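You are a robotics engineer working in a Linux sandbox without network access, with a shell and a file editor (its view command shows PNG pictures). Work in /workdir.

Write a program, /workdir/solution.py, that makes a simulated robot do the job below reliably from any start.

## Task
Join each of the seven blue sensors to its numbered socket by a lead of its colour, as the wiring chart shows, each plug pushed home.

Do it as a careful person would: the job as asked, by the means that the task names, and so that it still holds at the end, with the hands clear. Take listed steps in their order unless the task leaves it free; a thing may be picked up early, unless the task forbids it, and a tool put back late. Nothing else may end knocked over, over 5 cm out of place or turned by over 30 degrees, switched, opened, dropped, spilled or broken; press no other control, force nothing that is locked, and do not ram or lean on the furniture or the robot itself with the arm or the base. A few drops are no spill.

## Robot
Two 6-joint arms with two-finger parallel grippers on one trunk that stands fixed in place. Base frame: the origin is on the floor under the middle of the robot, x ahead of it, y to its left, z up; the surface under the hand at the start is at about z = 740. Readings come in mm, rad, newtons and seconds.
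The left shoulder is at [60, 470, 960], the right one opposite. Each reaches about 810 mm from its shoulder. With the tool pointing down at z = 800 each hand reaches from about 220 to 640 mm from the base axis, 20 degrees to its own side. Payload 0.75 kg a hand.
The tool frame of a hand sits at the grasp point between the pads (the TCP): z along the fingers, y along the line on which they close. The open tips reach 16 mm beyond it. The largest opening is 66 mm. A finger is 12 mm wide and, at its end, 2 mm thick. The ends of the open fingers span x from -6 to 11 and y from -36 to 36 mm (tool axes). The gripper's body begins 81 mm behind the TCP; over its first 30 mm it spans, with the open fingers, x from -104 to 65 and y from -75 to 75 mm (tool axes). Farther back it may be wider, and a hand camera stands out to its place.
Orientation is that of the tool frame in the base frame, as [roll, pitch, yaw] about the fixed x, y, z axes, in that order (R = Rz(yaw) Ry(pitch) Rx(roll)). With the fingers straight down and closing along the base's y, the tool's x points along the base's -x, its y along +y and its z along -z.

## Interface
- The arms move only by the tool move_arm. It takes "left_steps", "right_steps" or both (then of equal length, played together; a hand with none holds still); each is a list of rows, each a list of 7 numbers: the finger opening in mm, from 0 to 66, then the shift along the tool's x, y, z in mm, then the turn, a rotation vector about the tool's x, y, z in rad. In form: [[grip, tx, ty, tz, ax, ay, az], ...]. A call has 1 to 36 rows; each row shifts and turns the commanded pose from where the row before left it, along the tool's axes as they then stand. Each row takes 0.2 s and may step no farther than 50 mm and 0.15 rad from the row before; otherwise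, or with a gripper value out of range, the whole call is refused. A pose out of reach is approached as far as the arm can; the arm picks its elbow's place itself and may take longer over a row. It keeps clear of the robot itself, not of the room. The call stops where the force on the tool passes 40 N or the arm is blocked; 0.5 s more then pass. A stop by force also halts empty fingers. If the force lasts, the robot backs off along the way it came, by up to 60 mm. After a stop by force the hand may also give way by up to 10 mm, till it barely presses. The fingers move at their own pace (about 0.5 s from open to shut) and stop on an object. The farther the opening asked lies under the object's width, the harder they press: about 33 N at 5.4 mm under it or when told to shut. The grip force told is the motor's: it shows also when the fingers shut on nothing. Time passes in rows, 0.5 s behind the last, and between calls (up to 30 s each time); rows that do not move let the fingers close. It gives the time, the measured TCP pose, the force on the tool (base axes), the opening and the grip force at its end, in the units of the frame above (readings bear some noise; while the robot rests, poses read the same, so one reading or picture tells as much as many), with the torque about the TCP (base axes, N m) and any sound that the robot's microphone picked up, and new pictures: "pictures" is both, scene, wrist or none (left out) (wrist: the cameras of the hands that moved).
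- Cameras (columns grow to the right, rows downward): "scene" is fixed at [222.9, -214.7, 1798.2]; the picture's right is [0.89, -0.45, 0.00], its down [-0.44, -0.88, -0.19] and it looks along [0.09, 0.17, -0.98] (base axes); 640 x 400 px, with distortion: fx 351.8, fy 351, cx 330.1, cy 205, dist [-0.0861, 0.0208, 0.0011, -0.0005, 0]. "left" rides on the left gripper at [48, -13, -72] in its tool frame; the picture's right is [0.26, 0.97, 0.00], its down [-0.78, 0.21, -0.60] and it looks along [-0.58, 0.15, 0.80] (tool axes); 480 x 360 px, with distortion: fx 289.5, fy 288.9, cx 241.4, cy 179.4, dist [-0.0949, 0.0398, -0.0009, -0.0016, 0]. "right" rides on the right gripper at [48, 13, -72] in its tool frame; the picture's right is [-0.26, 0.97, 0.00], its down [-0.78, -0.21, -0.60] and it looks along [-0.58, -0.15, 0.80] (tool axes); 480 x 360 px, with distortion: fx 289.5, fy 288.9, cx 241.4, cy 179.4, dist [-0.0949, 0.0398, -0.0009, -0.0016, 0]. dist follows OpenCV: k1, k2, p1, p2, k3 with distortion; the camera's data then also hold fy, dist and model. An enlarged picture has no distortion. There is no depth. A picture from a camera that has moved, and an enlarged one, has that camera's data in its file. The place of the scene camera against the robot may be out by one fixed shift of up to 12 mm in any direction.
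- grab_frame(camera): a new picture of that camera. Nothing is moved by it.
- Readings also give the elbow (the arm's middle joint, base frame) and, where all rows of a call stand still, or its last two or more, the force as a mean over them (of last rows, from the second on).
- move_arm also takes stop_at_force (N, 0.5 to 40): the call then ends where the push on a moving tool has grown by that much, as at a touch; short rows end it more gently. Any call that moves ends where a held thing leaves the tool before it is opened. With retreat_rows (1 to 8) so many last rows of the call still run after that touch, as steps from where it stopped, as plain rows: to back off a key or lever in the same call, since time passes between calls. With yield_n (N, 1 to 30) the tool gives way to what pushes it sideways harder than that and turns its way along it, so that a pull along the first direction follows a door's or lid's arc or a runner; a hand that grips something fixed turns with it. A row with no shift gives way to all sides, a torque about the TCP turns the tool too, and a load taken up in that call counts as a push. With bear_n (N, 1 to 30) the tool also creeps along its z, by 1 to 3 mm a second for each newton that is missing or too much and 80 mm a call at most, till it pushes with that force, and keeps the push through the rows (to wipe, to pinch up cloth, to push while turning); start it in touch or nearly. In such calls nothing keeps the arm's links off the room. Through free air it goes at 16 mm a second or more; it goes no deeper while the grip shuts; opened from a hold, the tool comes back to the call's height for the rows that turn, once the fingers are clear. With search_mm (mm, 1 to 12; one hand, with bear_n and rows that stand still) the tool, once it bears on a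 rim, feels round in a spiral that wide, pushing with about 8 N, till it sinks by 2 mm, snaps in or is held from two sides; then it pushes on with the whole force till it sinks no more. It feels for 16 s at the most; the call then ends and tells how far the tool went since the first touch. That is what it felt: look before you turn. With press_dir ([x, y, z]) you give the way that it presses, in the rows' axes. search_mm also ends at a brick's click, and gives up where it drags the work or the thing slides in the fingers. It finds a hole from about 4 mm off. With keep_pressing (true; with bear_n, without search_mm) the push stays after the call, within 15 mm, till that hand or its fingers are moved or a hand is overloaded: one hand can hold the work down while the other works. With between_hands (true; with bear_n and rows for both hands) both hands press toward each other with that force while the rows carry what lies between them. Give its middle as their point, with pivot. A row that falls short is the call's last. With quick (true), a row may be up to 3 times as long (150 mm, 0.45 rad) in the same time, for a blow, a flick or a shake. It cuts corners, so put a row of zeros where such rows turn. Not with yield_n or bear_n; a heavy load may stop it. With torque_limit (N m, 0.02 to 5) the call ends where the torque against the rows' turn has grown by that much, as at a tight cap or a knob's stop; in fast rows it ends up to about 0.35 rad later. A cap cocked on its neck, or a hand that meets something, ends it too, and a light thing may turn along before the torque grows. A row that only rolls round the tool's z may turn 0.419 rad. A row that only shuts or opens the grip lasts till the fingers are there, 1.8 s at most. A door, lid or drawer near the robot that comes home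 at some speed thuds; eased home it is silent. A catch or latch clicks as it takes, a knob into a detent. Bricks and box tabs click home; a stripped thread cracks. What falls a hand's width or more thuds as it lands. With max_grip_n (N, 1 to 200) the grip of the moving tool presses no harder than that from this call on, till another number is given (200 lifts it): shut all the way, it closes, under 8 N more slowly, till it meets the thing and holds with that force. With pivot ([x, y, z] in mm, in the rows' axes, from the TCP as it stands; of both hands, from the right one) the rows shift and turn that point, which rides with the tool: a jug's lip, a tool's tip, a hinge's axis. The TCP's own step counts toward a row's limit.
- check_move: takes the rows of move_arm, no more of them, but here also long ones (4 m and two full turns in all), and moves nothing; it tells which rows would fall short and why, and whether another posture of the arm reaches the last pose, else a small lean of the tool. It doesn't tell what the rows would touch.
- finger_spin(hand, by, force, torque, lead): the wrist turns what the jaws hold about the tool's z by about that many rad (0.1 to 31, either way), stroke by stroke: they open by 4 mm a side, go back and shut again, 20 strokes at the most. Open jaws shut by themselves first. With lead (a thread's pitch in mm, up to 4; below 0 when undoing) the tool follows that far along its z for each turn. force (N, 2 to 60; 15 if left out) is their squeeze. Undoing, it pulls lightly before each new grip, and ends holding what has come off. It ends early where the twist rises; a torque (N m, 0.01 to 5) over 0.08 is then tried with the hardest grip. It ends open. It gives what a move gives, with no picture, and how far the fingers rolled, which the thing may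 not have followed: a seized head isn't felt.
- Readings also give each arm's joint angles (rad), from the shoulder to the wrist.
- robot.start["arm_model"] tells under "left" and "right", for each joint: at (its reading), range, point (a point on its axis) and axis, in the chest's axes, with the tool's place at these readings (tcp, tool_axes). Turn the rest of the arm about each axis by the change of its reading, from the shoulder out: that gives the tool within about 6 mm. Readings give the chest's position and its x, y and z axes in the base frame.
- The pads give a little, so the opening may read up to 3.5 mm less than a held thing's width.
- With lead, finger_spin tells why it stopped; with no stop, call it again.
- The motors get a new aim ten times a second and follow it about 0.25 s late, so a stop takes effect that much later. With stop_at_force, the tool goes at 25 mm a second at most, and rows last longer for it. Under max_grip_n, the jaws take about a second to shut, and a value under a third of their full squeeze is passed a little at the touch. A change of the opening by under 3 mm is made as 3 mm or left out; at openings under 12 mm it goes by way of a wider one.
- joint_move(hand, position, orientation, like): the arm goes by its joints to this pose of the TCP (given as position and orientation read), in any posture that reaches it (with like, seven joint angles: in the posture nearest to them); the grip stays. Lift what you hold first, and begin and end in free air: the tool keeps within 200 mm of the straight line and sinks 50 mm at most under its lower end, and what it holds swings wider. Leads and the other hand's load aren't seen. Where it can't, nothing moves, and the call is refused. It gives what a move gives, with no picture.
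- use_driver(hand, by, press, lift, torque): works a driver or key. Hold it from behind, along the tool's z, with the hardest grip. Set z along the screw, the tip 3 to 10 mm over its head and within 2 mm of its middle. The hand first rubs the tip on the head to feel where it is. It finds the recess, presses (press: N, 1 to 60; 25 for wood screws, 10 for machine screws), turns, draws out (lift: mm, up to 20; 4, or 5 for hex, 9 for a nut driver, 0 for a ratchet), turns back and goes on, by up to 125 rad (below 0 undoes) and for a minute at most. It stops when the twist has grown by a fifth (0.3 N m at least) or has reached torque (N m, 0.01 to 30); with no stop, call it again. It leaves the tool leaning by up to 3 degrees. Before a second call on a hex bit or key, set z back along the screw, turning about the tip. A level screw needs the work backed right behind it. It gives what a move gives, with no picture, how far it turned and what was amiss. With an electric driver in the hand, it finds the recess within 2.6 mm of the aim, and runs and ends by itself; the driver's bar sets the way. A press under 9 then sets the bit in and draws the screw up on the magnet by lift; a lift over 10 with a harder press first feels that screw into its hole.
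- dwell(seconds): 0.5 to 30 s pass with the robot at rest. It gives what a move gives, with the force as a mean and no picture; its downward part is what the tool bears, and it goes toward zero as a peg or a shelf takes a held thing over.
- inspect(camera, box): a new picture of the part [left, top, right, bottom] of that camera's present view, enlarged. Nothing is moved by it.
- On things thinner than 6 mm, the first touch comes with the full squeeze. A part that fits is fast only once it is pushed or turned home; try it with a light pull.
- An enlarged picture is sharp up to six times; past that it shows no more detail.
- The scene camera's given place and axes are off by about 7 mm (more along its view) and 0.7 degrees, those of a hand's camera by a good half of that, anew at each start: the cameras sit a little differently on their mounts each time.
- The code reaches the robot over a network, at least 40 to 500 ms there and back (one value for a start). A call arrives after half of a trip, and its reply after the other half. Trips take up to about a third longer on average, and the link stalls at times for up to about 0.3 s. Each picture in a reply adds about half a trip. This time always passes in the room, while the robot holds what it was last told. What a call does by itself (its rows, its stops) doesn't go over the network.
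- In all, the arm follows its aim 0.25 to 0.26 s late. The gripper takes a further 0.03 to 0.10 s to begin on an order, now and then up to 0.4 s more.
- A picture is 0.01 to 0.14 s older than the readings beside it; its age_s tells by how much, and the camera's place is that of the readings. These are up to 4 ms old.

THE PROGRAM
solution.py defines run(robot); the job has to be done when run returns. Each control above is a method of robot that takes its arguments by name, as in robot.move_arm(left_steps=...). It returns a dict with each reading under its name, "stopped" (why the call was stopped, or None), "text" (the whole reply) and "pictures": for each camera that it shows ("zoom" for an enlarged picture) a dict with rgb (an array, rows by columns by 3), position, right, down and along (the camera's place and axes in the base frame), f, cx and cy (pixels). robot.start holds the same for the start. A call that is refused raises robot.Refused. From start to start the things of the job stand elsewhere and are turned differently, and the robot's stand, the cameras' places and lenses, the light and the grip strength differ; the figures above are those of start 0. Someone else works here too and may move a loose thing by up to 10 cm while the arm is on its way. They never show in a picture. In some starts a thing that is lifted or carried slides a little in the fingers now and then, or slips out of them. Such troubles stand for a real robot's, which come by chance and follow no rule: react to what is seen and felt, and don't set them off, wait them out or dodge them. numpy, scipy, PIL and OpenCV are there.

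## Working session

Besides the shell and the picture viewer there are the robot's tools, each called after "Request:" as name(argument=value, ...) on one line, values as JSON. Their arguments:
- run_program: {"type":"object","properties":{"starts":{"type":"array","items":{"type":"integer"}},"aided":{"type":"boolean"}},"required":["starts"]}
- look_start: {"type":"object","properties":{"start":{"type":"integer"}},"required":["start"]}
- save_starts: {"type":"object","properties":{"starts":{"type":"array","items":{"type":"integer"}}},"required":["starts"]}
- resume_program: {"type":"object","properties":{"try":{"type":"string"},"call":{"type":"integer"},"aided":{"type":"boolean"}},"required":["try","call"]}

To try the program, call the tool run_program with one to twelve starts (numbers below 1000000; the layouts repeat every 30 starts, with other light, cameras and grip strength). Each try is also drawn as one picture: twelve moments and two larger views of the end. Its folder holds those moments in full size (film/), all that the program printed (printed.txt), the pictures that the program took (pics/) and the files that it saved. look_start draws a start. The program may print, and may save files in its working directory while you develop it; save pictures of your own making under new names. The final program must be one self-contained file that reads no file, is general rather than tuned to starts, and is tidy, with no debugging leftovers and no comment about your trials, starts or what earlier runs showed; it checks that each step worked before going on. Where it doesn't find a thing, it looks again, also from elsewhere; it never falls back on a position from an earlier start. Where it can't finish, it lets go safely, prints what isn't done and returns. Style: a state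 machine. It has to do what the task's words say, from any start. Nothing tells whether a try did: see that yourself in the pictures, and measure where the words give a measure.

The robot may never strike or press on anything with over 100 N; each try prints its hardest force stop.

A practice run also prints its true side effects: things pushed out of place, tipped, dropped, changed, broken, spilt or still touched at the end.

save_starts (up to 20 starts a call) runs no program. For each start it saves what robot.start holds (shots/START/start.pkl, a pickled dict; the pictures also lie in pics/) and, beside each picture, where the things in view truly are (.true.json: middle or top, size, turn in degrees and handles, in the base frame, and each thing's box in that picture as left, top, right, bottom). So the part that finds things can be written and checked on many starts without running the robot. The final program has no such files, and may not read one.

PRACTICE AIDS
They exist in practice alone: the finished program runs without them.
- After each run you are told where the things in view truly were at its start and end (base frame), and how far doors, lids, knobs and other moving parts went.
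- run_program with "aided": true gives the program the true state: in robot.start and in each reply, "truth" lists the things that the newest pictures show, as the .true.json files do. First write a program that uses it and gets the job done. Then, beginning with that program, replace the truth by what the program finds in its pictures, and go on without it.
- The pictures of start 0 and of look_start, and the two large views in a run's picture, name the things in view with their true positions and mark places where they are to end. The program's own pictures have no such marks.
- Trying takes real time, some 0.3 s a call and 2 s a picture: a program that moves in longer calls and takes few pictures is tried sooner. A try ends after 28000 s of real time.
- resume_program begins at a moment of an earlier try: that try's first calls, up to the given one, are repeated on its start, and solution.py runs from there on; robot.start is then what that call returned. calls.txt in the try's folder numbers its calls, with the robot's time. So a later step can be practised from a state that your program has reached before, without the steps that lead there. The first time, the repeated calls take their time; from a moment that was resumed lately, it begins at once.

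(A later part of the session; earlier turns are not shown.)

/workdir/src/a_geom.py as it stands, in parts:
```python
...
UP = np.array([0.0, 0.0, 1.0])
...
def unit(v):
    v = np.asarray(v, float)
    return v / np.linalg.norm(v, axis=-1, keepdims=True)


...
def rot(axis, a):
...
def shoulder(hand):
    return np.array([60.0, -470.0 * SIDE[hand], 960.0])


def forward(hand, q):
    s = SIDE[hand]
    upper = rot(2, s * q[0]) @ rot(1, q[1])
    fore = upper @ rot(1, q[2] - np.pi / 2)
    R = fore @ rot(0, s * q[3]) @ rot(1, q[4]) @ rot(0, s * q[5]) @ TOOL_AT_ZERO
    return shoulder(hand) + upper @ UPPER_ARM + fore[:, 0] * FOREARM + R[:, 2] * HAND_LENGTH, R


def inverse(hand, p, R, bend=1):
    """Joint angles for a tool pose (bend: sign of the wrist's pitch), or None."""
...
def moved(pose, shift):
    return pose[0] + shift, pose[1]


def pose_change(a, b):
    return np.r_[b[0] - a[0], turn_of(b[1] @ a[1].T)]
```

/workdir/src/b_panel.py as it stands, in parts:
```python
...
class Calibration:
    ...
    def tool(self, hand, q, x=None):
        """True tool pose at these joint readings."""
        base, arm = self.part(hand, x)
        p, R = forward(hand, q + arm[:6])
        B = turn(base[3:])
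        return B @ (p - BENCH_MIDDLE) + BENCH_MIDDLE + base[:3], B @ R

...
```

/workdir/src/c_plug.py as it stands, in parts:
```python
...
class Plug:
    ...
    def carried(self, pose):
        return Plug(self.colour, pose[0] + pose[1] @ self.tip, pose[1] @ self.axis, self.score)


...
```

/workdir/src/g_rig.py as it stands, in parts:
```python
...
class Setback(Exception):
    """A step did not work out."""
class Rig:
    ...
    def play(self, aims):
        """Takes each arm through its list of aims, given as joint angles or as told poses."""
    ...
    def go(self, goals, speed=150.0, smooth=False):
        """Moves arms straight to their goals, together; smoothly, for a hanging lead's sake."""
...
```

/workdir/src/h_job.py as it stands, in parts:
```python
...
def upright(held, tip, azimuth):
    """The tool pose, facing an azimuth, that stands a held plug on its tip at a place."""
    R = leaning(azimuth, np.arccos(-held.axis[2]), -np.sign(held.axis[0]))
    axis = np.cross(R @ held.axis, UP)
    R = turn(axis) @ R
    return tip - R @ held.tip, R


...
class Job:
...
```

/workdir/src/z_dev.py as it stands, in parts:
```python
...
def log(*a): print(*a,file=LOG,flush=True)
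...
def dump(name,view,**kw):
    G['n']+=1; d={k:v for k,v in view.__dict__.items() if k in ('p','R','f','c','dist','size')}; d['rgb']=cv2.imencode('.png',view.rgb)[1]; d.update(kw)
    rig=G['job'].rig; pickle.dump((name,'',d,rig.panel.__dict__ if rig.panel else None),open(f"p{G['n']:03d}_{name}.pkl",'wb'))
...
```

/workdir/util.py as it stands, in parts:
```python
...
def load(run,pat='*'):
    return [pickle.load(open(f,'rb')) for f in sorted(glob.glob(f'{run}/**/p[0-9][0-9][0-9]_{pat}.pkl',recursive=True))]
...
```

```bash
cd /workdir; ./lg 029_start15 '1,$' 330 | grep -v '^ p0\|^ p1\|^ cand'
```

```text
== plug_sensor t0#114
sight left 153 [-0.10 0.25 0.33 -0.00 0.10 -0.10]
held left 13.3 [28.8 -0.35 24.3] [-0.82 0.01 -0.57] 0.93
START t232#122 (0, 0) [0.26 0.29 4.0] [-11.8 6.2 4.1]
 TEXT t250#123 move_arm None ['the left tool went since the first touch: [-1.0, 0.3, -2.2]']
END t250#123 [-0.23 3.7 -2.2] [-7.0 3.9 12.0] 13.3
REST t251#124 [-0.19 3.6 -2.0] [-3.4 2.4 9.9] 13.3
 UP [-1.45 1.45 -2.1] [14.2 -7.2 2.5] 13.3
 UP [-4.2 -2.9 -1.8] [14.4 -7.4 -2.1] 13.3
 UP [-4.9 -6.8 2.8] [15.7 -8.4 -7.2] 13.3
 UP [-5.5 -9.4 13.4] [1.8 -1.6 -6.1] 13.3
SYNC t258#129 [-3.5 -5.3 16.1]
sight left 161 [-0.15 0.42 -0.08 -0.10 -0.02 -0.03]
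held left 13.3 [28.5 0.10 20.6] [-0.87 -0.01 -0.49] 0.93
START t263#133 (2.5, 0) [2.3 -1.34 3.5] [-0.40 0.70 5.0]
 TEXT t280#134 move_arm None ['the left tool went since the first touch: [-1.0, 0.6, -1.1]']
END t280#134 [3.9 -2.8 -1.38] [-7.2 1.10 10.8] 13.3
REST t282#135 [3.9 -2.8 -1.5] [-7.1 1.40 10.6] 13.3
 UP [0.76 -4.8 -1.04] [12.8 -8.7 2.3] 13.3
 UP [-2.7 -7.4 -0.94] [13.2 -8.4 -2.8] 13.3
 UP [-7.2 -9.1 1.6] [10.5 -6.2 -6.3] 13.3
 UP [-6.9 -8.4 18.1] [13.0 -7.5 -7.0] 13.3
SYNC t288#140 [-2.3 -2.3 27.4]
sight left 156 [0.04 0.26 0.28 0.12 0.06 -0.04]
held left 13.3 [28.5 0.04 18.1] [-0.90 -0.01 -0.43] 0.94
START t293#144 (-2.5, 0) [-2.7 -1.49 3.6] [-0.50 0.40 4.6]
 TEXT t310#145 move_arm None ['the left tool went since the first touch: [0.2, 0.1, -1.2]']
END t310#145 [0.76 -3.7 -1.7] [-6.6 3.0 12.0] 13.3
REST t311#146 [0.65 -3.8 -1.6] [-7.2 3.9 11.9] 13.3
 UP [-1.44 -6.6 -1.6] [13.3 -7.1 2.2] 13.3
 UP [-4.2 -9.6 -1.33] [13.4 -8.2 -3.1] 13.3
 UP [-6.4 -12.5 2.6] [13.4 -6.8 -7.0] 13.3
 UP [-6.1 -12.5 16.7] [12.8 -7.0 -6.1] 13.3
SYNC t318#151 [-0.16 -4.6 27.7]
sight left 128 [0.09 0.49 0.20 0.05 0.04 -0.00]
held left 13.3 [28.1 -0.18 15.9] [-0.93 -0.00 -0.37] 0.83
START t325#158 (0, 2.5) [0.52 2.0 3.8] [-13.1 6.3 5.6]
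 TEXT t343#159 move_arm None ['the left tool went since the first touch: [-0.8, -4.3, -4.8]']
END t343#159 [7.3 2.2 -2.4] [-4.0 -0.10 12.7] 13.3
REST t344#160 [7.1 2.3 -2.3] [-3.5 0.60 12.9] 13.3
 UP [4.2 -0.75 -2.3] [12.0 -7.1 3.4] 13.3
 UP [1.25 -4.0 -2.1] [12.8 -8.0 -2.6] 13.3
 UP [-1.6 -7.4 -1.9] [14.0 -7.7 -7.5] 13.3
 UP [-1.28 -7.2 13.2] [14.5 -7.9 -7.2] 13.3
SYNC t351#165 [-1.39 -6.7 17.1]
sight left 92 [-0.04 0.49 0.81 0.27 0.32 0.02]
held left 13.3 [27.1 -0.20 13.5] [-0.95 -0.00 -0.30] 0.93
START t358#172 (0, -2.5) [-1.33 -1.6 4.0] [-0.20 0.90 -4.3]
 TEXT t378#173 move_arm None ['the left tool went since the first touch: [-0.1, 0.8, -1.7]']
END t378#173 [4.7 3.5 -2.2] [-3.1 -0.10 13.8] 13.3
REST t379#174 [4.8 3.4 -2.1] [-4.5 0.40 15.1] 13.3
 UP [0.97 -0.12 -4.2] [14.3 -9.7 1.5] 13.3
 UP [-2.0 -0.48 -3.8] [16.4 -10.3 -4.2] 13.4
 UP [-6.0 -5.1 -1.5] [13.0 -7.3 -8.6] 13.3
 UP [-4.6 -5.6 12.2] [14.5 -6.7 -8.0] 13.3
SYNC t385#179 [-2.0 -3.0 24.2]
sight left 43 [-0.05 0.38 0.59 0.22 0.56 0.06]
held left 13.3 [24.8 0.23 15.1] [-0.92 -0.03 -0.38] 0.87
START t389#183 (3, 3) [3.0 4.5 4.9] [-12.6 7.1 4.3]
 TEXT t407#184 move_arm None ['the left tool went since the first touch: [0.0, 0.6, -0.8]']
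END t407#184 [7.6 4.9 -1.35] [6.3 -2.1 11.8] 13.3
REST t409#185 [7.5 4.9 -1.32] [6.2 -2.2 12.9] 13.3
 UP [6.0 3.4 -1.30] [7.9 -5.2 5.0] 13.3
 UP [3.5 0.66 -1.01] [13.8 -7.1 -2.8] 13.3
 UP [0.16 -4.5 -0.17] [14.9 -8.6 -7.1] 13.3
 UP [0.41 -4.3 14.7] [14.8 -8.8 -7.5] 13.3
SYNC t415#190 [-0.77 -6.5 15.8]
sight left 93 [-0.34 0.01 0.37 0.11 0.28 0.02]
held left 13.3 [24.7 -0.32 13.9] [-0.94 -0.00 -0.34] 0.86
START t419#194 (-3, -3) [-4.3 -3.4 3.5] [-1.00 0.30 3.3]
 TEXT t430#195 move_arm stopped in row 36 (left hand): it sank and bears again, or is held from two sides; the commanded pose is now the measured one ['the left tool went since the first touch: [4.9, -1.4, -7.8]', 'stopped in row 36 (left hand): it sank and bears again, or is held from two sides; the commanded pose is now the me
END t430#195 [0.75 0.10 -8.3] [3.9 -1.7 0.50] 13.3
REST t431#196 [0.66 0.20 -8.4] [3.8 -1.5 -0.60] 13.3
 UP [-0.22 -0.61 -7.2] [20.7 -12.2 -12.0] 13.3
 UP [-1.05 -1.9 6.9] [10.7 -4.3 -7.2] 13.3
 UP [-1.8 -0.38 22.7] [13.7 -7.8 -7.3] 13.3
SYNC t436#200 [-2.4 -6.3 10.2]
sight left 67 [-0.43 0.70 0.47 0.15 0.18 0.20]
held left 13.3 [23.8 -0.13 13.1] [-0.95 -0.01 -0.31] 0.79
START t440#204 (0, 0) [-1.46 0.13 4.0] [-11.6 5.7 4.8]
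 TEXT t447#205 move_arm stopped in row 29 (left hand): it sank and bears again, or is held from two sides; the commanded pose is now the measured one ['the left tool went since the first touch: [0.0, 0.0, -5.9]', 'stopped in row 29 (left hand): it sank and bears again, or is held from two sides; the commanded pose is now the mea
END t447#205 [1.5 0.33 -7.2] [2.9 -0.50 -0.90] 13.3
REST t448#206 [1.45 0.42 -7.2] [4.2 -1.5 0.20] 13.3
 UP [0.38 -0.27 -6.6] [20.4 -11.8 -11.1] 13.3
 UP [0.81 -0.40 9.4] [15.1 -7.5 -8.7] 13.3
 UP [0.05 0.02 24.2] [14.2 -7.5 -7.6] 13.3
SYNC t453#210 [-2.1 -5.5 11.0]
Traceback (most recent call last):
 File "solution.py", line 1454, in run
 try: job.run(state)
 ~~~~~~~^^^^^^^
 File "solution.py", line 1400, in run
 state = getattr(self, state)()
 File "solution.py", line 1391, in plug_sensor
 self.insert(main, hole, azimuth)
 ~~~~~~~~~~~^^^^^^^^^^^^^^^^^^^^^
 File "solution.py", line 1488, in insert
 raise Setback('end')
<run_path>.Setback: end

left [569.3 35.7 829.6] [0.47 1.11 0.95 1.45 0.94 -1.9] 13.3
[-167.2 -238.7 1087.5] [2.3 -0.16 1.7 0.00 1.7 0.00] 28.1
```

```bash
cd /workdir; cat > src/zz_search.py <<'EOF'

def insert(self, arm, hole, azimuth):
    rig, place = self.rig, self.rig.panel.holes[hole]
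    rad=unit((place-shoulder(arm.hand))*[1,1,0]); tan=np.cross(UP,rad); B=np.stack([rad,tan,UP])
    rig.go({arm: upright(arm.held, place + 60 * UP, azimuth)}, 100)
    rig.go({arm: upright(arm.held, place + 45 * UP, azimuth)}, 50)
    t0=arm.told; q0=inverse(arm.hand,*t0); 
    log('q',arm.q, 'tipJ per mrad'); 
    for k in range(6):
        s=np.zeros(6); s[k]=1e-3
        log(k,B@(arm.held.carried(forward(arm.hand,arm.q+s)).tip-arm.held.carried(forward(arm.hand,arm.q)).tip))
    def rep(tag):
        qt=inverse(arm.hand,*arm.told)
        log(tag,B@(arm.told[0]-t0[0]),'tip',B@(arm.held.carried(arm.pose).tip-place),'lag',np.round((arm.q-qt)*1e3,1))
    rep('s')
    for d,n in ((tan*1.5,7),(-tan*1.5,12),(tan*1.5,7),(-UP*2,14)):
        for k in range(n):
            rig.play({arm:[moved(arm.told,d)]}); rep('m')
    raise Setback('end')
Job.insert=insert
EOF
./mk 0 028_start15 114
```

```text
runs/028_start15/c0114_plug_sensor.ck
1483 solution.py
```

Request:
resume_program(try="028_start15", call=114)

```text
start 15: the program ran to its end; ended at 272 s after 49 calls; force stops 0; side effects: io yellow lead6 a is still touched; picture: runs/030_start15/film.png
truly, at the start (base frame, mm): yellow sensor lead middle [339.0, 270.0, 743.0]; yellow plug middle [345.0, 155.0, 747.0], turned 12.0 degrees; yellow plug middle [384.0, 164.0, 747.0], turned -166.0 degrees; yellow sensor lead middle [367.0, -383.0, 743.0]; yellow plug middle [344.0, -269.0, 747.0], turned -180.0 degrees; yellow plug middle [384.0, -268.0, 747.0], turned 2.0 degrees; orange sensor lead middle [417.0, 251.0, 745.0]; orange plug middle [416.0, 137.0, 749.0], turned 53.0 degrees; orange plug middle [458.0, 149.0, 747.0], turned -153.0 degrees; black sensor lead middle [505.0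, -500.0, 743.0]; black plug middle [481.0, -386.0, 747.0], turned -179.0 degrees; black plug middle [521.0, -385.0, 747.0], turned 3.0 degrees; orange sensor lead middle [533.0, 251.0, 743.0]; orange plug middle [512.0, 139.0, 747.0], turned -2.0 degrees; orange plug middle [550.0, 135.0, 747.0], turned -177.0 degrees; black sensor lead middle [678.0, 227.0, 743.0]
truly, at the end (base frame, mm): yellow sensor lead middle [339.0, 270.0, 743.0]; yellow plug middle [345.0, 155.0, 747.0], turned 12.0 degrees; yellow plug middle [384.0, 164.0, 747.0], turned -166.0 degrees; yellow sensor lead middle [367.0, -383.0, 743.0]; yellow plug middle [344.0, -269.0, 747.0], turned -180.0 degrees; yellow plug middle [384.0, -268.0, 747.0], turned 2.0 degrees; orange sensor lead middle [417.0, 251.0, 745.0]; orange plug middle [416.0, 137.0, 749.0], turned 53.0 degrees; orange plug middle [458.0, 149.0, 747.0], turned -153.0 degrees; black sensor lead middle [505.0, -500.0, 743.0]; black plug middle [481.0, -386.0, 747.0], turned -179.0 degrees; black plug middle [521.0, -385.0, 747.0], turned 3.0 degrees; orange sensor lead middle [533.0, 251.0, 743.0]; orange plug middle [512.0, 139.0, 747.0], turned -2.0 degrees; orange plug middle [550.0, 135.0, 747.0], turned -177.0 degrees; black sensor lead middle [678.0, 227.0, 743.0]
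EXC Setback('end')
done [] t270#163 45
```

```bash
cd /workdir; ./lg 030_start15 '1,52' 200 | grep -v '^ p0\|^ p1\|^ cand'
```

```text
== plug_sensor t0#114
q [0.51 1.00 0.85 0.97 0.90 -1.47] tipJ per mrad
0 [0.00 -0.68 0.00]
1 [-0.13 -0.03 -0.67]
2 [-0.24 -0.05 -0.38]
3 [0.06 -0.11 0.13]
4 [-0.17 -0.15 -0.02]
5 [-0.02 -0.02 -0.00]
s [0.00 0.00 0.00] tip [-1.28 -0.16 39.2] lag [3.0 17.9 -14.5 -13.5 9.7 11.0]
m [-0.00 1.5 -0.05] tip [-2.0 1.7 37.6] lag [2.4 16.6 -6.7 -9.9 6.3 4.2]
m [-0.00 3.1 -0.09] tip [-2.2 2.9 37.3] lag [3.2 15.2 -3.2 -9.2 3.4 4.7]
m [-0.01 4.6 -0.14] tip [-2.8 5.0 37.0] lag [2.2 13.0 1.8 -8.6 2.3 3.3]
m [-0.01 6.1 -0.18] tip [-3.3 5.7 34.3] lag [3.2 16.4 2.9 -8.0 1.5 3.4]
m [-0.01 7.6 -0.23] tip [-3.6 8.2 34.3] lag [2.0 14.6 6.1 -7.7 0.30 -0.10]
m [-0.01 9.2 -0.27] tip [-3.9 9.1 34.6] lag [2.3 13.4 7.5 -6.9 2.0 -1.30]
m [-0.02 10.7 -0.32] tip [-4.1 11.1 34.8] lag [1.10 13.1 7.8 -5.9 3.2 -1.6]
m [-0.01 9.2 -0.27] tip [-3.8 11.6 34.6] lag [-2.0 16.4 2.3 -6.4 6.0 -1.30]
m [-0.01 7.6 -0.23] tip [-3.7 11.6 34.7] lag [-4.6 18.8 -2.4 -7.3 9.5 -1.6]
m [-0.01 6.1 -0.18] tip [-3.2 9.7 34.6] lag [-3.9 20.8 -6.0 -8.2 9.9 -0.00]
m [-0.01 4.6 -0.14] tip [-4.0 8.5 31.9] lag [-4.1 22.6 -2.1 -8.7 7.4 -0.20]
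m [-0.00 3.1 -0.09] tip [-3.5 6.0 31.9] lag [-2.4 24.2 -5.1 -9.6 7.7 -0.30]
m [-0.00 1.5 -0.05] tip [-4.3 4.6 30.0] lag [-2.9 26.1 -3.3 -9.7 8.2 -0.40]
m [0.00 -0.00 0.00] tip [-4.2 4.0 29.5] lag [-4.1 27.4 -4.3 -10.1 7.7 -0.70]
m [0.00 -1.5 0.05] tip [-4.7 2.6 28.6] lag [-4.6 28.4 -3.7 -10.7 9.3 -1.10]
m [0.00 -3.1 0.09] tip [-5.5 1.07 26.2] lag [-5.0 30.3 0.30 -7.7 8.0 -1.6]
m [0.01 -4.6 0.14] tip [-5.4 0.58 26.3] lag [-6.9 31.7 -2.6 -8.2 10.5 -1.8]
m [0.01 -6.1 0.18] tip [-5.0 -1.5 26.3] lag [-5.8 33.1 -5.2 -8.7 10.5 -2.1]
m [0.01 -7.6 0.23] tip [-6.0 -3.0 23.6] lag [-5.9 34.6 0.10 -7.6 8.1 -2.4]
m [0.01 -6.1 0.18] tip [-6.0 -3.4 23.7] lag [-2.6 32.9 2.9 -7.2 5.0 -1.9]
m [0.01 -4.6 0.14] tip [-5.9 -3.4 23.7] lag [0.00 31.3 5.7 -6.7 2.2 -1.5]
m [0.00 -3.1 0.09] tip [-5.9 -3.4 24.1] lag [2.8 28.9 9.1 -6.4 -1.00 -3.0]
m [0.00 -1.5 0.05] tip [-6.1 -1.8 24.0] lag [2.7 26.8 13.8 -4.0 -3.8 -4.8]
m [0.00 -0.00 0.00] tip [-6.6 0.21 24.3] lag [1.5 24.9 16.5 -3.5 -2.5 -4.7]
m [-0.00 1.5 -0.05] tip [-7.0 0.19 24.5] lag [3.6 23.1 19.2 -3.1 -2.7 -4.5]
m [-0.00 3.1 -0.09] tip [-6.7 2.8 25.6] lag [1.9 21.4 19.4 -2.2 -3.2 -4.2]
m [0.01 3.0 -2.1] tip [-6.7 2.9 25.9] lag [1.7 18.3 17.8 -5.0 0.30 -3.2]
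m [0.02 3.0 -4.1] tip [-5.4 3.1 27.9] lag [1.6 15.5 11.2 -7.4 3.0 1.20]
m [0.03 3.0 -6.1] tip [-5.2 3.2 28.2] lag [1.6 12.6 9.3 -10.2 5.2 5.3]
m [0.05 3.0 -8.1] tip [-4.8 3.3 26.1] lag [1.40 14.9 5.2 -11.1 6.4 5.5]
m [0.06 2.9 -10.1] tip [-3.5 3.3 26.6] lag [1.40 13.5 2.1 -8.2 5.9 2.1]
m [0.07 2.9 -12.1] tip [-4.0 2.9 24.2] lag [1.5 14.0 1.8 -9.5 8.2 5.8]
m [0.09 2.9 -14.1] tip [-2.9 3.5 23.6] lag [1.40 12.7 0.70 -8.4 5.1 3.2]
m [0.10 2.8 -16.1] tip [-3.0 3.2 23.0] lag [1.40 9.3 4.0 -5.5 5.0 -2.0]
m [0.11 2.8 -18.1] tip [-3.8 3.1 18.9] lag [1.40 11.9 4.0 -8.2 6.3 2.0]
m [0.12 2.8 -20.1] tip [-3.4 3.1 17.9] lag [1.20 11.2 3.1 -7.2 6.8 -0.60]
m [0.14 2.8 -22.1] tip [-4.6 3.0 12.4] lag [0.90 16.1 3.3 -8.5 8.5 3.0]
m [0.15 2.7 -24.1] tip [-4.1 3.1 12.5] lag [0.80 13.2 2.7 -9.3 8.6 4.0]
m [0.16 2.7 -26.1] tip [-3.4 3.5 12.0] lag [0.90 11.3 1.7 -10.1 7.2 4.1]
m [0.18 2.7 -28.1] tip [-4.3 3.4 8.2] lag [0.40 13.5 2.3 -11.0 9.0 6.1]
Traceback (most recent call last):
 File "solution.py", line 1454, in run
 try: job.run(state)
```

```bash
cd /workdir; cat > src/zz_search.py <<'EOF'

def insert(self, arm, hole, azimuth):
    rig, place = self.rig, self.rig.panel.holes[hole]
    rad=unit((place-shoulder(arm.hand))*[1,1,0]); tan=np.cross(UP,rad); B=np.stack([rad,tan,UP])
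    rig.go({arm: upright(arm.held, place + 70 * UP, azimuth)}, 100)
    rig.go({arm: upright(arm.held, place + 55 * UP, azimuth)}, 50)
    q0=inverse(arm.hand,*arm.told); rng=np.random.default_rng(1)
    def rep(tag,qt):
        log(tag,'tip',B@(arm.held.carried(arm.pose).tip-arm.held.carried(rig.calibration.tool(arm.hand,qt)).tip),'lag',np.round((arm.q-qt)*1e3,1))
    A=np.array([10,32,-24,14,12,10])*1e-3
    for name,amp,prof in (('A',A,np.linspace(1,.25,10)),('B',A*1.5,np.linspace(1,.15,12)),('C',A*[1.5,1.2,-1.2,1.5,1.5,1.5],np.linspace(1,.2,16)),('D',A*1.2,np.repeat(np.linspace(.8,.2,6),2))):
        for k in range(6):
            qt=q0+rng.normal(size=6)*[.008,.008,.012,.01,.01,.01]
            sg=(-1.0)**(np.arange(len(prof))//(2 if name=='D' else 1))
            rig.play({arm:[qt+amp*p*s for p,s in zip(prof,sg)]+[qt]}); rep(name,qt)
        for k in range(4):
            rig.play({arm:[qt+np.array([0,.007*(k+1),0,0,0,0])]}); rep('  down',qt)
    raise Setback('end')
Job.insert=insert
EOF
./mk 0 028_start15 114
```

```text
runs/028_start15/c0114_plug_sensor.ck
1482 solution.py
```

Request:
resume_program(try="028_start15", call=114)

```text
start 15: the program ran to its end; ended at 341 s after 49 calls; force stops 0; side effects: io yellow lead6 a is still touched; picture: runs/031_start15/film.png
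truly, at the start (base frame, mm): yellow sensor lead middle [339.0, 270.0, 743.0]; yellow plug middle [345.0, 155.0, 747.0], turned 12.0 degrees; yellow plug middle [384.0, 164.0, 747.0], turned -166.0 degrees; yellow sensor lead middle [367.0, -383.0, 743.0]; yellow plug middle [344.0, -269.0, 747.0], turned -180.0 degrees; yellow plug middle [384.0, -268.0, 747.0], turned 2.0 degrees; orange sensor lead middle [417.0, 251.0, 745.0]; orange plug middle [416.0, 137.0, 749.0], turned 53.0 degrees; orange plug middle [458.0, 149.0, 747.0], turned -153.0 degrees; black sensor lead middle [505.0, -500.0, 743.0]; black plug middle [481.0, -386.0, 747.0], turned -179.0 degrees; black plug middle [521.0, -385.0, 747.0], turned 3.0 degrees; orange sensor lead middle [533.0, 251.0, 743.0]; orange plug middle [512.0, 139.0, 747.0], turned -2.0 degrees; orange plug middle [550.0, 135.0, 747.0], turned -177.0 degrees; black sensor lead middle [678.0, 227.0, 743.0]
truly, at the end (base frame, mm): yellow sensor lead middle [339.0, 270.0, 743.0]; yellow plug middle [345.0, 155.0, 747.0], turned 12.0 degrees; yellow plug middle [384.0, 164.0, 747.0], turned -166.0 degrees; yellow sensor lead middle [367.0, -383.0, 743.0]; yellow plug middle [344.0, -269.0, 747.0], turned -180.0 degrees; yellow plug middle [384.0, -268.0, 747.0], turned 2.0 degrees; orange sensor lead middle [417.0, 251.0, 745.0]; orange plug middle [416.0, 137.0, 749.0], turned 53.0 degrees; orange plug middle [458.0, 149.0, 747.0], turned -153.0 degrees; black sensor lead middle [505.0, -500.0, 743.0]; black plug middle [481.0, -386.0, 747.0], turned -179.0 degrees; black plug middle [521.0, -385.0, 747.0], turned 3.0 degrees; orange sensor lead middle [533.0, 251.0, 743.0]; orange plug middle [512.0, 139.0, 747.0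], turned -2.0 degrees; orange plug middle [550.0, 135.0, 747.0], turned -177.0 degrees; black sensor lead middle [678.0, 227.0, 743.0]
EXC Setback('end')
done [] t339#163 127
```

```bash
cd /workdir; ./lg 031_start15 '1,42' 200 | grep -v '^ p0\|^ p1\|^ cand'
```

```text
== plug_sensor t0#114
A tip [-5.6 -0.40 -22.9] lag [-0.60 32.2 1.30 -7.6 4.5 3.2]
A tip [-6.6 0.42 -27.3] lag [-0.80 32.9 12.5 -5.9 -4.7 -1.7]
A tip [-3.0 0.86 -18.0] lag [0.00 28.1 -7.7 -15.8 2.3 10.8]
A tip [-6.0 -0.88 -25.3] lag [1.20 33.1 5.0 -11.2 0.40 7.8]
A tip [-6.7 1.5 -28.1] lag [-4.0 32.7 16.8 1.30 -2.4 -14.3]
A tip [-5.4 -1.7 -23.7] lag [2.4 28.6 10.1 -6.0 -1.7 -4.5]
 down tip [-5.9 -2.0 -25.8] lag [2.3 28.6 18.8 2.6 -7.0 -9.8]
 down tip [-6.8 -2.1 -26.2] lag [2.3 28.0 19.0 -2.3 -3.6 -4.7]
 down tip [-6.6 -1.7 -25.4] lag [0.50 30.1 13.6 -0.60 2.0 -5.5]
 down tip [-5.9 -1.15 -26.5] lag [0.50 32.8 11.7 -0.70 -1.8 -3.0]
B tip [-5.9 0.74 -22.9] lag [-1.6 26.6 10.3 -8.1 0.80 0.70]
B tip [-4.1 0.06 -18.8] lag [-0.10 25.5 1.6 -8.8 1.9 2.1]
B tip [-7.2 -0.32 -24.0] lag [-1.20 26.0 17.4 -1.5 -0.60 -7.3]
B tip [-5.9 0.09 -20.4] lag [-0.80 23.7 8.4 -9.8 3.2 3.9]
B tip [-4.5 0.68 -23.8] lag [-0.90 32.7 3.3 -6.0 -2.6 -0.50]
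B tip [-5.4 0.19 -21.1] lag [-0.20 22.2 14.6 -5.5 -3.9 -2.8]
 down tip [-5.6 -0.40 -20.8] lag [-0.00 22.2 14.5 -3.7 -2.5 -0.40]
 down tip [-5.6 -0.46 -20.6] lag [-0.20 22.2 14.2 -2.7 -1.30 -5.1]
 down tip [-5.6 -0.56 -24.4] lag [-0.00 30.5 9.4 -3.5 -0.60 -5.1]
 down tip [-6.0 -0.12 -26.1] lag [-0.20 30.9 13.1 -3.5 -4.2 -5.1]
C tip [-5.1 0.24 -19.1] lag [-0.90 23.2 7.2 -6.9 0.90 1.6]
C tip [-7.5 0.84 -24.0] lag [-2.5 22.3 23.5 -1.5 -3.2 -10.1]
C tip [-3.7 0.18 -19.5] lag [-0.80 28.8 -1.00 -4.9 2.2 -2.7]
C tip [-3.6 0.29 -16.4] lag [-0.60 22.1 2.4 -5.8 1.00 -2.0]
C tip [-6.1 -0.91 -28.5] lag [1.5 32.4 16.9 -2.7 -8.4 -6.5]
C tip [-3.6 1.35 -16.1] lag [-2.1 21.5 3.1 -4.9 -0.50 -2.0]
 down tip [-4.1 1.19 -17.3] lag [-2.2 21.7 6.4 -3.4 -1.00 -4.8]
 down tip [-4.6 0.96 -19.6] lag [-2.0 25.4 6.1 -3.3 -0.60 -7.1]
 down tip [-5.9 0.51 -25.9] lag [-1.20 34.9 4.8 -7.0 -0.70 -1.9]
 down tip [-6.6 0.57 -31.4] lag [-1.5 44.6 2.4 -7.0 -0.90 -2.1]
D tip [-5.1 -0.51 -23.9] lag [0.30 29.6 10.3 -1.6 -3.4 -6.6]
D tip [-6.3 -0.85 -28.9] lag [1.6 33.4 15.9 -4.3 -8.3 -5.5]
D tip [-4.3 0.26 -18.3] lag [-0.40 20.7 9.0 -7.0 0.20 -2.0]
D tip [-5.6 0.85 -26.2] lag [-1.40 32.4 11.0 -3.4 -5.6 -3.7]
D tip [-4.3 -0.83 -21.2] lag [1.40 31.3 -3.6 -12.1 3.1 8.3]
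D tip [-3.4 -0.02 -21.0] lag [-0.40 28.0 6.3 1.40 -3.8 -7.8]
 down tip [-3.1 -0.40 -18.7] lag [-0.60 27.8 0.10 -0.10 1.40 -2.1]
 down tip [-2.9 -0.49 -18.5] lag [-0.50 28.1 -0.80 0.20 1.8 -2.3]
 down tip [-4.0 -0.59 -22.2] lag [-0.60 33.0 -0.50 -1.5 3.3 -0.50]
 down tip [-3.9 0.36 -25.3] lag [-0.70 35.9 2.7 -1.9 -3.9 -0.80]
Traceback (most recent call last):
```

```bash
cd /workdir; cat > src/zz_search.py <<'EOF'

def insert(self, arm, hole, azimuth):
    rig, place = self.rig, self.rig.panel.holes[hole]
    rad=unit((place-shoulder(arm.hand))*[1,1,0]); tan=np.cross(UP,rad); B=np.stack([rad,tan,UP])
    rig.go({arm: upright(arm.held, place + 90 * UP, azimuth)}, 100)
    rig.go({arm: upright(arm.held, place + 75 * UP, azimuth)}, 50)
    q0=arm.q.copy(); t0=inverse(arm.hand,*arm.told); rec=[]
    def rep(tag):
        qt=inverse(arm.hand,*arm.told); rec.append((tag,arm.told,arm.q.copy(),arm.reading))
        log(tag,'told',np.round((qt-t0)*1e3).astype(int),'q',np.round((arm.q-q0)*1e3).astype(int))
    for k in range(5): rig.play({arm:[arm.told]}); rep('zero')
    for k in range(16): rig.play({arm:[(arm.told[0],arm.told[1]@rot(2,.002))]}); rep('spin')
    qt=inverse(arm.hand,*arm.told)
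    for k in range(16): rig.play({arm:[qt+[0,.003*(k+1),0,0,0,0]]}); rep('shoulder')
    qt=inverse(arm.hand,*arm.told)
    for k in range(12): rig.play({arm:[qt+[.002*(k+1),0,0,0,0,0]]}); rep('waist')
    pickle.dump(rec,open('rec.pk','wb'))
    raise Setback('end')
Job.insert=insert
EOF
./mk 0 028_start15 114
```

```text
runs/028_start15/c0114_plug_sensor.ck
1482 solution.py
```

Request:
resume_program(try="028_start15", call=114)

```text
start 15: the program ran to its end; ended at 280 s after 58 calls; force stops 0; side effects: io yellow lead6 a is still touched; picture: runs/032_start15/film.png
truly, at the start (base frame, mm): yellow sensor lead middle [339.0, 270.0, 743.0]; yellow plug middle [345.0, 155.0, 747.0], turned 12.0 degrees; yellow plug middle [384.0, 164.0, 747.0], turned -166.0 degrees; yellow sensor lead middle [367.0, -383.0, 743.0]; yellow plug middle [344.0, -269.0, 747.0], turned -180.0 degrees; yellow plug middle [384.0, -268.0, 747.0], turned 2.0 degrees; orange sensor lead middle [417.0, 251.0, 745.0]; orange plug middle [416.0, 137.0, 749.0], turned 53.0 degrees; orange plug middle [458.0, 149.0, 747.0], turned -153.0 degrees; black sensor lead middle [505.0, -500.0, 743.0]; black plug middle [481.0, -386.0, 747.0], turned -179.0 degrees; black plug middle [521.0, -385.0, 747.0], turned 3.0 degrees; orange sensor lead middle [533.0, 251.0, 743.0]; orange plug middle [512.0, 139.0, 747.0], turned -2.0 degrees; orange plug middle [550.0, 135.0, 747.0], turned -177.0 degrees; black sensor lead middle [678.0, 227.0, 743.0]
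truly, at the end (base frame, mm): yellow sensor lead middle [339.0, 270.0, 743.0]; yellow plug middle [345.0, 155.0, 747.0], turned 12.0 degrees; yellow plug middle [384.0, 164.0, 747.0], turned -166.0 degrees; yellow sensor lead middle [367.0, -383.0, 743.0]; yellow plug middle [344.0, -269.0, 747.0], turned -180.0 degrees; yellow plug middle [384.0, -268.0, 747.0], turned 2.0 degrees; orange sensor lead middle [417.0, 251.0, 745.0]; orange plug middle [416.0, 137.0, 749.0], turned 53.0 degrees; orange plug middle [458.0, 149.0, 747.0], turned -153.0 degrees; black sensor lead middle [505.0, -500.0, 743.0]; black plug middle [481.0, -386.0, 747.0], turned -179.0 degrees; black plug middle [521.0, -385.0, 747.0], turned 3.0 degrees; orange sensor lead middle [533.0, 251.0, 743.0]; orange plug middle [512.0, 139.0, 747.0], turned -2.0 degrees; orange plug middle [550.0, 135.0, 747.0], turned -177.0 degrees; black sensor lead middle [678.0, 227.0, 743.0]
EXC Setback('end')
done [] t279#172 61
```

```bash
cd /workdir; ./lg 032_start15 '1,51' 200 | grep -v '^ p0\|^ p1\|^ cand'; sed -n '135,137p' runs/032_start15/calls.txt | cut -c1-300
```

```text
== plug_sensor t0#114
zero told [0 0 0 0 0 0] q [-1 0 7 5 -5 -5]
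zero told [0 0 0 0 0 0] q [-1 0 7 5 -5 -5]
zero told [0 0 0 0 0 0] q [-1 0 9 5 -6 -5]
zero told [0 0 0 0 0 0] q [-1 0 8 5 -6 -5]
zero told [0 0 0 0 0 0] q [-1 1 8 5 -6 -5]
spin told [0 0 0 0 0 -2] q [-1 1 9 5 -7 -5]
spin told [0 0 0 0 0 -4] q [0 1 9 5 -7 -5]
spin told [0 0 0 0 0 -6] q [0 1 9 5 -7 -5]
spin told [0 0 0 0 0 -8] q [-1 1 9 5 -7 -10]
spin told [0 0 0 0 0 -10] q [-1 1 9 5 -7 -12]
spin told [0 0 0 0 0 -12] q [-1 1 11 5 -7 -14]
spin told [0 0 0 0 0 -14] q [-1 2 15 5 -9 -15]
spin told [0 0 0 0 0 -16] q [-1 1 16 5 -9 -15]
spin told [0 0 0 0 0 -18] q [-1 1 26 10 -13 -33]
spin told [0 0 0 0 0 -20] q [-1 2 26 12 -14 -33]
spin told [0 0 0 0 0 -22] q [-2 2 26 12 -14 -35]
spin told [0 0 0 0 0 -24] q [-2 2 26 12 -14 -36]
spin told [0 0 0 0 0 -26] q [-3 1 28 12 -14 -42]
spin told [0 0 0 0 0 -28] q [-3 1 26 12 -14 -42]
spin told [0 0 0 0 0 -30] q [-3 1 26 12 -14 -42]
spin told [0 0 0 0 0 -32] q [-3 1 33 12 -16 -49]
shoulder told [0 3 -1 -1 1 -31] q [-3 1 28 10 -10 -41]
shoulder told [0 6 1 1 0 -33] q [-3 1 28 12 -10 -47]
shoulder told [0 9 -1 0 1 -32] q [-3 1 28 14 -10 -50]
shoulder told [0 12 0 -1 0 -31] q [-3 1 28 15 -14 -54]
shoulder told [0 15 0 0 0 -32] q [-3 8 28 10 -9 -47]
shoulder told [0 18 1 0 -1 -32] q [-3 12 24 10 -9 -47]
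shoulder told [0 21 -1 -1 0 -31] q [-3 14 23 8 -8 -40]
shoulder told [0 25 -1 0 1 -32] q [-3 15 23 8 -10 -40]
shoulder told [0 27 0 0 0 -31] q [-3 25 14 7 -7 -36]
shoulder told [0 30 -1 -1 1 -32] q [-3 26 12 7 -8 -38]
shoulder told [0 33 1 1 -1 -33] q [-3 26 19 12 -12 -49]
shoulder told [0 36 -1 0 1 -32] q [-3 28 24 15 -14 -54]
shoulder told [0 39 0 -1 0 -32] q [-3 29 26 15 -14 -56]
shoulder told [0 42 0 1 0 -33] q [-3 33 26 10 -14 -49]
shoulder told [0 45 1 0 -1 -32] q [-3 36 26 10 -12 -49]
shoulder told [0 48 -1 -1 0 -31] q [-3 38 26 10 -12 -50]
waist told [2 48 -1 -1 1 -31] q [-3 42 24 10 -12 -50]
waist told [4 48 -1 -1 0 -31] q [-3 42 21 7 -9 -42]
waist told [6 48 -1 -1 1 -32] q [1 43 19 5 -9 -38]
waist told [8 48 0 -1 0 -31] q [4 44 17 5 -9 -38]
waist told [10 48 -1 -1 0 -31] q [7 44 17 5 -10 -36]
waist told [12 48 -1 -1 0 -31] q [6 44 21 12 -12 -45]
waist told [14 48 -1 -1 0 -31] q [8 43 26 12 -16 -45]
waist told [16 49 -1 0 1 -32] q [9 44 26 14 -12 -50]
waist told [18 48 0 0 0 -32] q [11 44 26 14 -12 -50]
waist told [20 48 -1 0 0 -32] q [15 45 26 14 -12 -50]
waist told [22 48 0 0 -1 -32] q [15 45 26 14 -12 -50]
waist told [24 48 -1 0 0 -32] q [17 45 27 15 -15 -50]
Traceback (most recent call last):
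135 244.9 s move_arm
136 245.9 s move_arm
137 246.8 s move_arm
```

```bash
cd /workdir; cat > t13.py <<'EOF'
import pickle,numpy as np
exec(open('src/a_geom.py').read())
np.set_printoptions(precision=1,suppress=True,linewidth=200)
rec=pickle.load(open('runs/032_start15/rec.pk','rb'))
Q=np.array([r[2] for r in rec]); T=np.array([inverse('left',*r[1]) for r in rec]); L=(Q-T)*1e3
def rnd(x,s): return np.round(np.asarray(x)/s)*s if s else x
for ps in (0,1,2):
  for kind in ('xyz','quat','rotvec'):
    for rs in (0,0.005,0.01,0.02):
        D=[]
        for r in rec:
            p,R=r[1]; Ro=Rotation.from_matrix(R)
            R2={'xyz':lambda:Rotation.from_euler('xyz',rnd(Ro.as_euler('xyz'),rs)),'quat':lambda:Rotation.from_quat(rnd(Ro.as_quat(),rs)),'rotvec':lambda:Rotation.from_rotvec(rnd(Ro.as_rotvec(),rs))}[kind]().as_matrix()
            D.append(inverse('left',rnd(p,ps),R2))
        D=(np.array(D)-T)*1e3
        if D.std()>1e-6: print(ps,kind,rs,np.array([np.corrcoef(D[:,k],L[:,k])[0,1] for k in (0,2,3,4,5)])*10)
for r,l in list(zip(rec,L))[::2]: print(r[0],pose_change(r[1],r[3])*[1,1,1,1e3,1e3,1e3],l)
EOF
python3 t13.py
```

```text
0 xyz 0.005 [2.4 0.8 3.3 1.3 2.4]
0 xyz 0.01 [-0.6 -2.4 -0.8 -1.6 -1.4]
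0 xyz 0.02 [3.8 1.6 4.2 1.9 2.2]
0 quat 0.005 [-0.7  2.2  1.5  1.1  2.5]
0 quat 0.01 [-4.5  3.6 -1.2  3.2 -0.7]
0 quat 0.02 [ 6.1 -6.7  0.8 -5.4  0.5]
0 rotvec 0.005 [-0.3  2.7  1.8  2.2  0.8]
0 rotvec 0.01 [-0.1  0.3 -1.3  0.2 -1.5]
0 rotvec 0.02 [ 2.8 -5.1 -1.3 -4.5 -2.5]
1 xyz 0 [-1.9 -4.1 -3.8 -1.7 -5.3]
1 xyz 0.005 [ 0.9 -2.8  1.3  0.6 -1.9]
1 xyz 0.01 [-1.2 -3.6 -1.6 -1.7 -3.2]
1 xyz 0.02 [3.6 0.3 3.8 1.7 0.6]
1 quat 0 [-1.9 -4.1 -3.8 -1.7 -5.3]
1 quat 0.005 [-1.5 -0.8  0.6  0.6  0.6]
1 quat 0.01 [-4.8  1.9 -1.7  3.1 -1.8]
1 quat 0.02 [ 6.  -6.8  0.6 -5.4  0. ]
1 rotvec 0 [-1.9 -4.1 -3.8 -1.7 -5.3]
1 rotvec 0.005 [-1.6 -1.8 -0.   1.3 -2.3]
1 rotvec 0.01 [-0.9 -2.5 -2.3 -0.2 -3.3]
1 rotvec 0.02 [ 2.5 -5.9 -1.8 -4.6 -3.6]
2 xyz 0 [ 2.6 -2.  -1.2 -1.  -0.8]
2 xyz 0.005 [ 3.4 -1.2  1.9  0.6  0.8]
2 xyz 0.01 [ 1.2 -2.9 -1.1 -1.7 -1.5]
2 xyz 0.02 [4.3 0.7 3.7 1.7 1.6]
2 quat 0 [ 2.6 -2.  -1.2 -1.  -0.8]
2 quat 0.005 [1.3 0.1 1.1 0.6 2. ]
2 quat 0.01 [-3.1  2.4 -1.4  3.1 -0.9]
2 quat 0.02 [ 6.1 -6.2  0.7 -5.3  0.4]
2 rotvec 0 [ 2.6 -2.  -1.2 -1.  -0.8]
2 rotvec 0.005 [ 2.3 -0.5  1.   1.5  0.1]
2 rotvec 0.01 [ 2.3 -1.1 -1.6 -0.1 -1.6]
2 rotvec 0.02 [ 3.3 -4.9 -1.4 -4.5 -2.6]
zero [ -2.2  -0.3 -11.6  15.2  13.3  -4.9] [  2.9  18.2  -5.3 -10.7   4.4   6.2]
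zero [ -2.2  -0.2 -12.1  15.1  14.5  -4.5] [  2.8  18.1  -3.7 -10.5   4.1   6.2]
zero [ -2.1  -0.3 -12.3  15.1  15.1  -5.3] [  2.8  18.7  -4.1 -10.4   4.1   6.2]
spin [ -2.1  -0.2 -12.6  16.7  19.   -1.8] [  3.   18.9  -3.5 -10.7   2.7  10.4]
spin [ -2.1   0.1 -13.1  16.5  18.5  -1.6] [  2.5  19.3  -3.2 -10.6   2.7   9.4]
spin [ -2.3   0.3 -13.6  16.1  20.5  -1.6] [  2.3  19.1  -1.3 -10.3   2.7   9.5]
spin [ -2.7   0.9 -15.8  18.6  26.3   1.6] [  2.2  19.4   3.8 -10.4   0.8  12.4]
spin [ -3.6   1.3 -18.9  18.5  23.9  -1.8] [ 2.1 19.7 14.  -3.6 -4.1 -1.8]
spin [ -3.4   1.6 -19.   18.2  25.9   1.2] [ 1.6 19.8 14.2 -3.4 -4.4 -0.3]
spin [ -2.9   2.2 -18.7  17.9  24.8   0.2] [ 0.3 19.5 14.1 -3.2 -3.9 -2.4]
spin [ -3.4   2.7 -20.8  21.6  25.1   1.7] [ 0.3 19.  20.6 -3.3 -6.6 -5.4]
shoulder [ -3.4   1.9 -15.2  17.   21.   -2.1] [ 0.4 13.5 14.9 -3.9 -0.2 -2.8]
shoulder [ -2.9   1.5 -11.1  10.5  11.4  -3.8] [  0.5   7.6  16.2   0.7  -3.8 -11. ]
shoulder [ -3.3   1.9 -12.7  15.7  15.4  -2.9] [ 0.4 12.1 10.7 -5.4  1.3 -3.2]
shoulder [ -2.4   1.9 -11.1  14.9  16.4   1. ] [ 0.3  8.8 11.3 -7.5 -0.7  3.3]
shoulder [ -1.6   1.3 -10.4  13.2  13.8   1.1] [ 0.2 13.9  0.6 -7.8  1.6  5.2]
shoulder [ -2.3   1.7 -10.8  10.6   8.6  -1.1] [  0.1   9.3  12.7   0.1  -5.  -10.4]
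shoulder [ -2.6   2.4 -11.7  15.6  13.   -1.1] [ 0.1  9.  13.9 -5.7 -3.9 -4.4]
shoulder [ -3.    2.1 -11.2  13.9  10.8  -5.2] [ 0.4  8.  14.5 -4.5 -2.4 -7.3]
waist [ -1.3   4.3 -11.9  16.6  15.7   2.1] [-3.8 11.4  9.4 -7.6  0.8  0.5]
waist [ -1.8   2.7 -12.2  16.4  17.4   1.7] [-1.  13.5  5.5 -9.3  0.8  5.2]
waist [ -1.3   3.1 -12.7  13.4  16.3   2.1] [-2.5 13.4  9.6 -2.2 -2.2 -2.8]
waist [ -2.    4.  -14.8  14.3  16.9   1.3] [-3.2 13.4 15.2 -1.3 -3.1 -6.6]
waist [ -2.5   3.1 -14.8  14.2  17.8  -1.7] [-1.4 14.2 14.3 -1.  -2.8 -6.9]
waist [ -1.6   3.8 -15.2  14.1  18.3   4.5] [-3.1 14.3 15.9  0.3 -5.2 -6.2]
```

```bash
cd /workdir; cat > src/zz_search.py <<'EOF'

def insert(self, arm, hole, azimuth):
    rig, place = self.rig, self.rig.panel.holes[hole]
    rad=unit((place-shoulder(arm.hand))*[1,1,0]); tan=np.cross(UP,rad); B=np.stack([rad,tan,UP])
    rig.go({arm: upright(arm.held, place + 60 * UP, azimuth)}, 100)
    rig.go({arm: upright(arm.held, place + 25 * UP, azimuth)}, 50)
    t0=arm.told; rng=np.random.default_rng(2); log(arm.q)
    def path(*pts): return [np.array(p,float)@B for p in pts]
    down=lambda n,h=24:[(0,0,h*(1-(k+1)/n)) for k in range(n)]
    V={'diag':path((0,5,15),(0,10,30),(0,10,32),(0,5,28),(0,0,24),*down(4)),
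       'diagslow':path((0,5,15),(0,10,30),(0,10,32),(0,5,28),(0,0,24),*down(8)),
       'wag':path((0,6,15),(0,-6,30),(0,5,32),(0,-4,30),(0,3,27),(0,-2,24),*down(4)),
       'slant':path((0,5,15),(0,10,30),(0,10,32),*[(0,10*s,32*s) for s in (.8,.6,.4,.2,0)]),
       'inward':path((-3,5,15),(-6,10,30),(-6,10,32),*[(-6*s,10*s,32*s) for s in (.8,.6,.4,.2,0)])}
    for name,P in V.items():
        E=[]
        for k in range(9):
            o=rng.normal(size=3)*[1,1,0]
            rig.play({arm:[moved(t0,o+p) for p in P]})
            E.append(B@(arm.held.carried(arm.pose).tip-place-o))
        E=np.array(E); log(name,E.mean(0),E.std(0),'\n',E.T)
    raise Setback('end')
Job.insert=insert
EOF
./mk 0 028_start15 114
```

```text
runs/028_start15/c0114_plug_sensor.ck
1486 solution.py
```

Request:
resume_program(try="028_start15", call=114)

```text
start 15: the program ran to its end; ended at 355 s after 54 calls; force stops 0; side effects: io yellow lead6 a is still touched; picture: runs/033_start15/film.png
truly, at the start (base frame, mm): yellow sensor lead middle [339.0, 270.0, 743.0]; yellow plug middle [345.0, 155.0, 747.0], turned 12.0 degrees; yellow plug middle [384.0, 164.0, 747.0], turned -166.0 degrees; yellow sensor lead middle [367.0, -383.0, 743.0]; yellow plug middle [344.0, -269.0, 747.0], turned -180.0 degrees; yellow plug middle [384.0, -268.0, 747.0], turned 2.0 degrees; orange sensor lead middle [417.0, 251.0, 745.0]; orange plug middle [416.0, 137.0, 749.0], turned 53.0 degrees; orange plug middle [458.0, 149.0, 747.0], turned -153.0 degrees; black sensor lead middle [505.0, -500.0, 743.0]; black plug middle [481.0, -386.0, 747.0], turned -179.0 degrees; black plug middle [521.0, -385.0, 747.0], turned 3.0 degrees; orange sensor lead middle [533.0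, 251.0, 743.0]; orange plug middle [512.0, 139.0, 747.0], turned -2.0 degrees; orange plug middle [550.0, 135.0, 747.0], turned -177.0 degrees; black sensor lead middle [678.0, 227.0, 743.0]
truly, at the end (base frame, mm): yellow sensor lead middle [339.0, 270.0, 743.0]; yellow plug middle [345.0, 155.0, 747.0], turned 12.0 degrees; yellow plug middle [384.0, 164.0, 747.0], turned -166.0 degrees; yellow sensor lead middle [367.0, -383.0, 743.0]; yellow plug middle [344.0, -269.0, 747.0], turned -180.0 degrees; yellow plug middle [384.0, -268.0, 747.0], turned 2.0 degrees; orange sensor lead middle [417.0, 251.0, 745.0]; orange plug middle [416.0, 137.0, 749.0], turned 53.0 degrees; orange plug middle [458.0, 149.0, 747.0], turned -153.0 degrees; black sensor lead middle [505.0, -500.0, 743.0]; black plug middle [481.0, -386.0, 747.0], turned -179.0 degrees; black plug middle [521.0, -385.0, 747.0], turned 3.0 degrees; orange sensor lead middle [533.0, 251.0, 743.0]; orange plug middle [512.0, 139.0, 747.0], turned -2.0 degrees; orange plug middle [550.0, 135.0, 747.0], turned -177.0 degrees; black sensor lead middle [678.0, 227.0, 743.0]
EXC Setback('end')
done [] t354#168 148
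```

```bash
cd /workdir; ./lg 033_start15 '1,23' 200 | grep -v '^ p0\|^ p1\|^ cand'
```

```text
== plug_sensor t0#114
[0.51 1.02 0.88 1.00 0.88 -1.5]
diag [-3.1 2.4 18.2] [0.70 0.96 1.12] 
 [[-3.3 -3.4 -2.9 -2.6 -3.3 -3.3 -4.6 -2.2 -2.2]
 [2.5 2.3 2.1 2.8 3.9 0.31 2.0 3.4 2.0]
 [19.0 17.3 18.0 17.6 17.5 17.7 16.7 20.0 20.0]]
diagslow [-3.1 2.0 18.5] [0.68 0.79 1.00] 
 [[-2.5 -3.0 -2.2 -4.2 -3.4 -2.7 -4.1 -2.7 -2.7]
 [0.99 3.1 1.6 1.08 2.4 3.4 2.1 1.9 1.6]
 [19.4 18.7 19.1 16.5 17.8 18.6 17.4 19.8 19.2]]
wag [-3.0 1.5 19.1] [0.70 0.69 1.6] 
 [[-2.1 -3.3 -3.3 -4.3 -3.4 -3.0 -2.1 -2.4 -3.5]
 [1.6 1.35 1.27 1.00 3.2 0.81 2.2 1.38 1.12]
 [20.5 20.5 18.5 15.5 17.9 19.9 21.0 19.6 18.7]]
slant [-2.5 3.3 18.9] [0.62 0.42 1.7] 
 [[-4.0 -2.4 -2.6 -2.6 -2.4 -3.0 -1.9 -2.2 -1.8]
 [2.7 3.5 3.9 3.1 3.1 2.9 4.0 3.1 3.4]
 [15.5 18.9 18.4 20.9 19.8 20.2 17.7 17.6 21.3]]
inward [-5.4 2.2 16.4] [1.17 0.83 1.8] 
 [[-3.0 -6.6 -6.2 -6.6 -6.0 -6.1 -4.9 -4.0 -5.5]
 [1.9 2.3 2.3 0.96 2.9 0.84 2.9 3.5 1.9]
 [19.6 15.1 14.6 14.4 15.9 15.0 17.3 19.2 16.3]]
Traceback (most recent call last):
```

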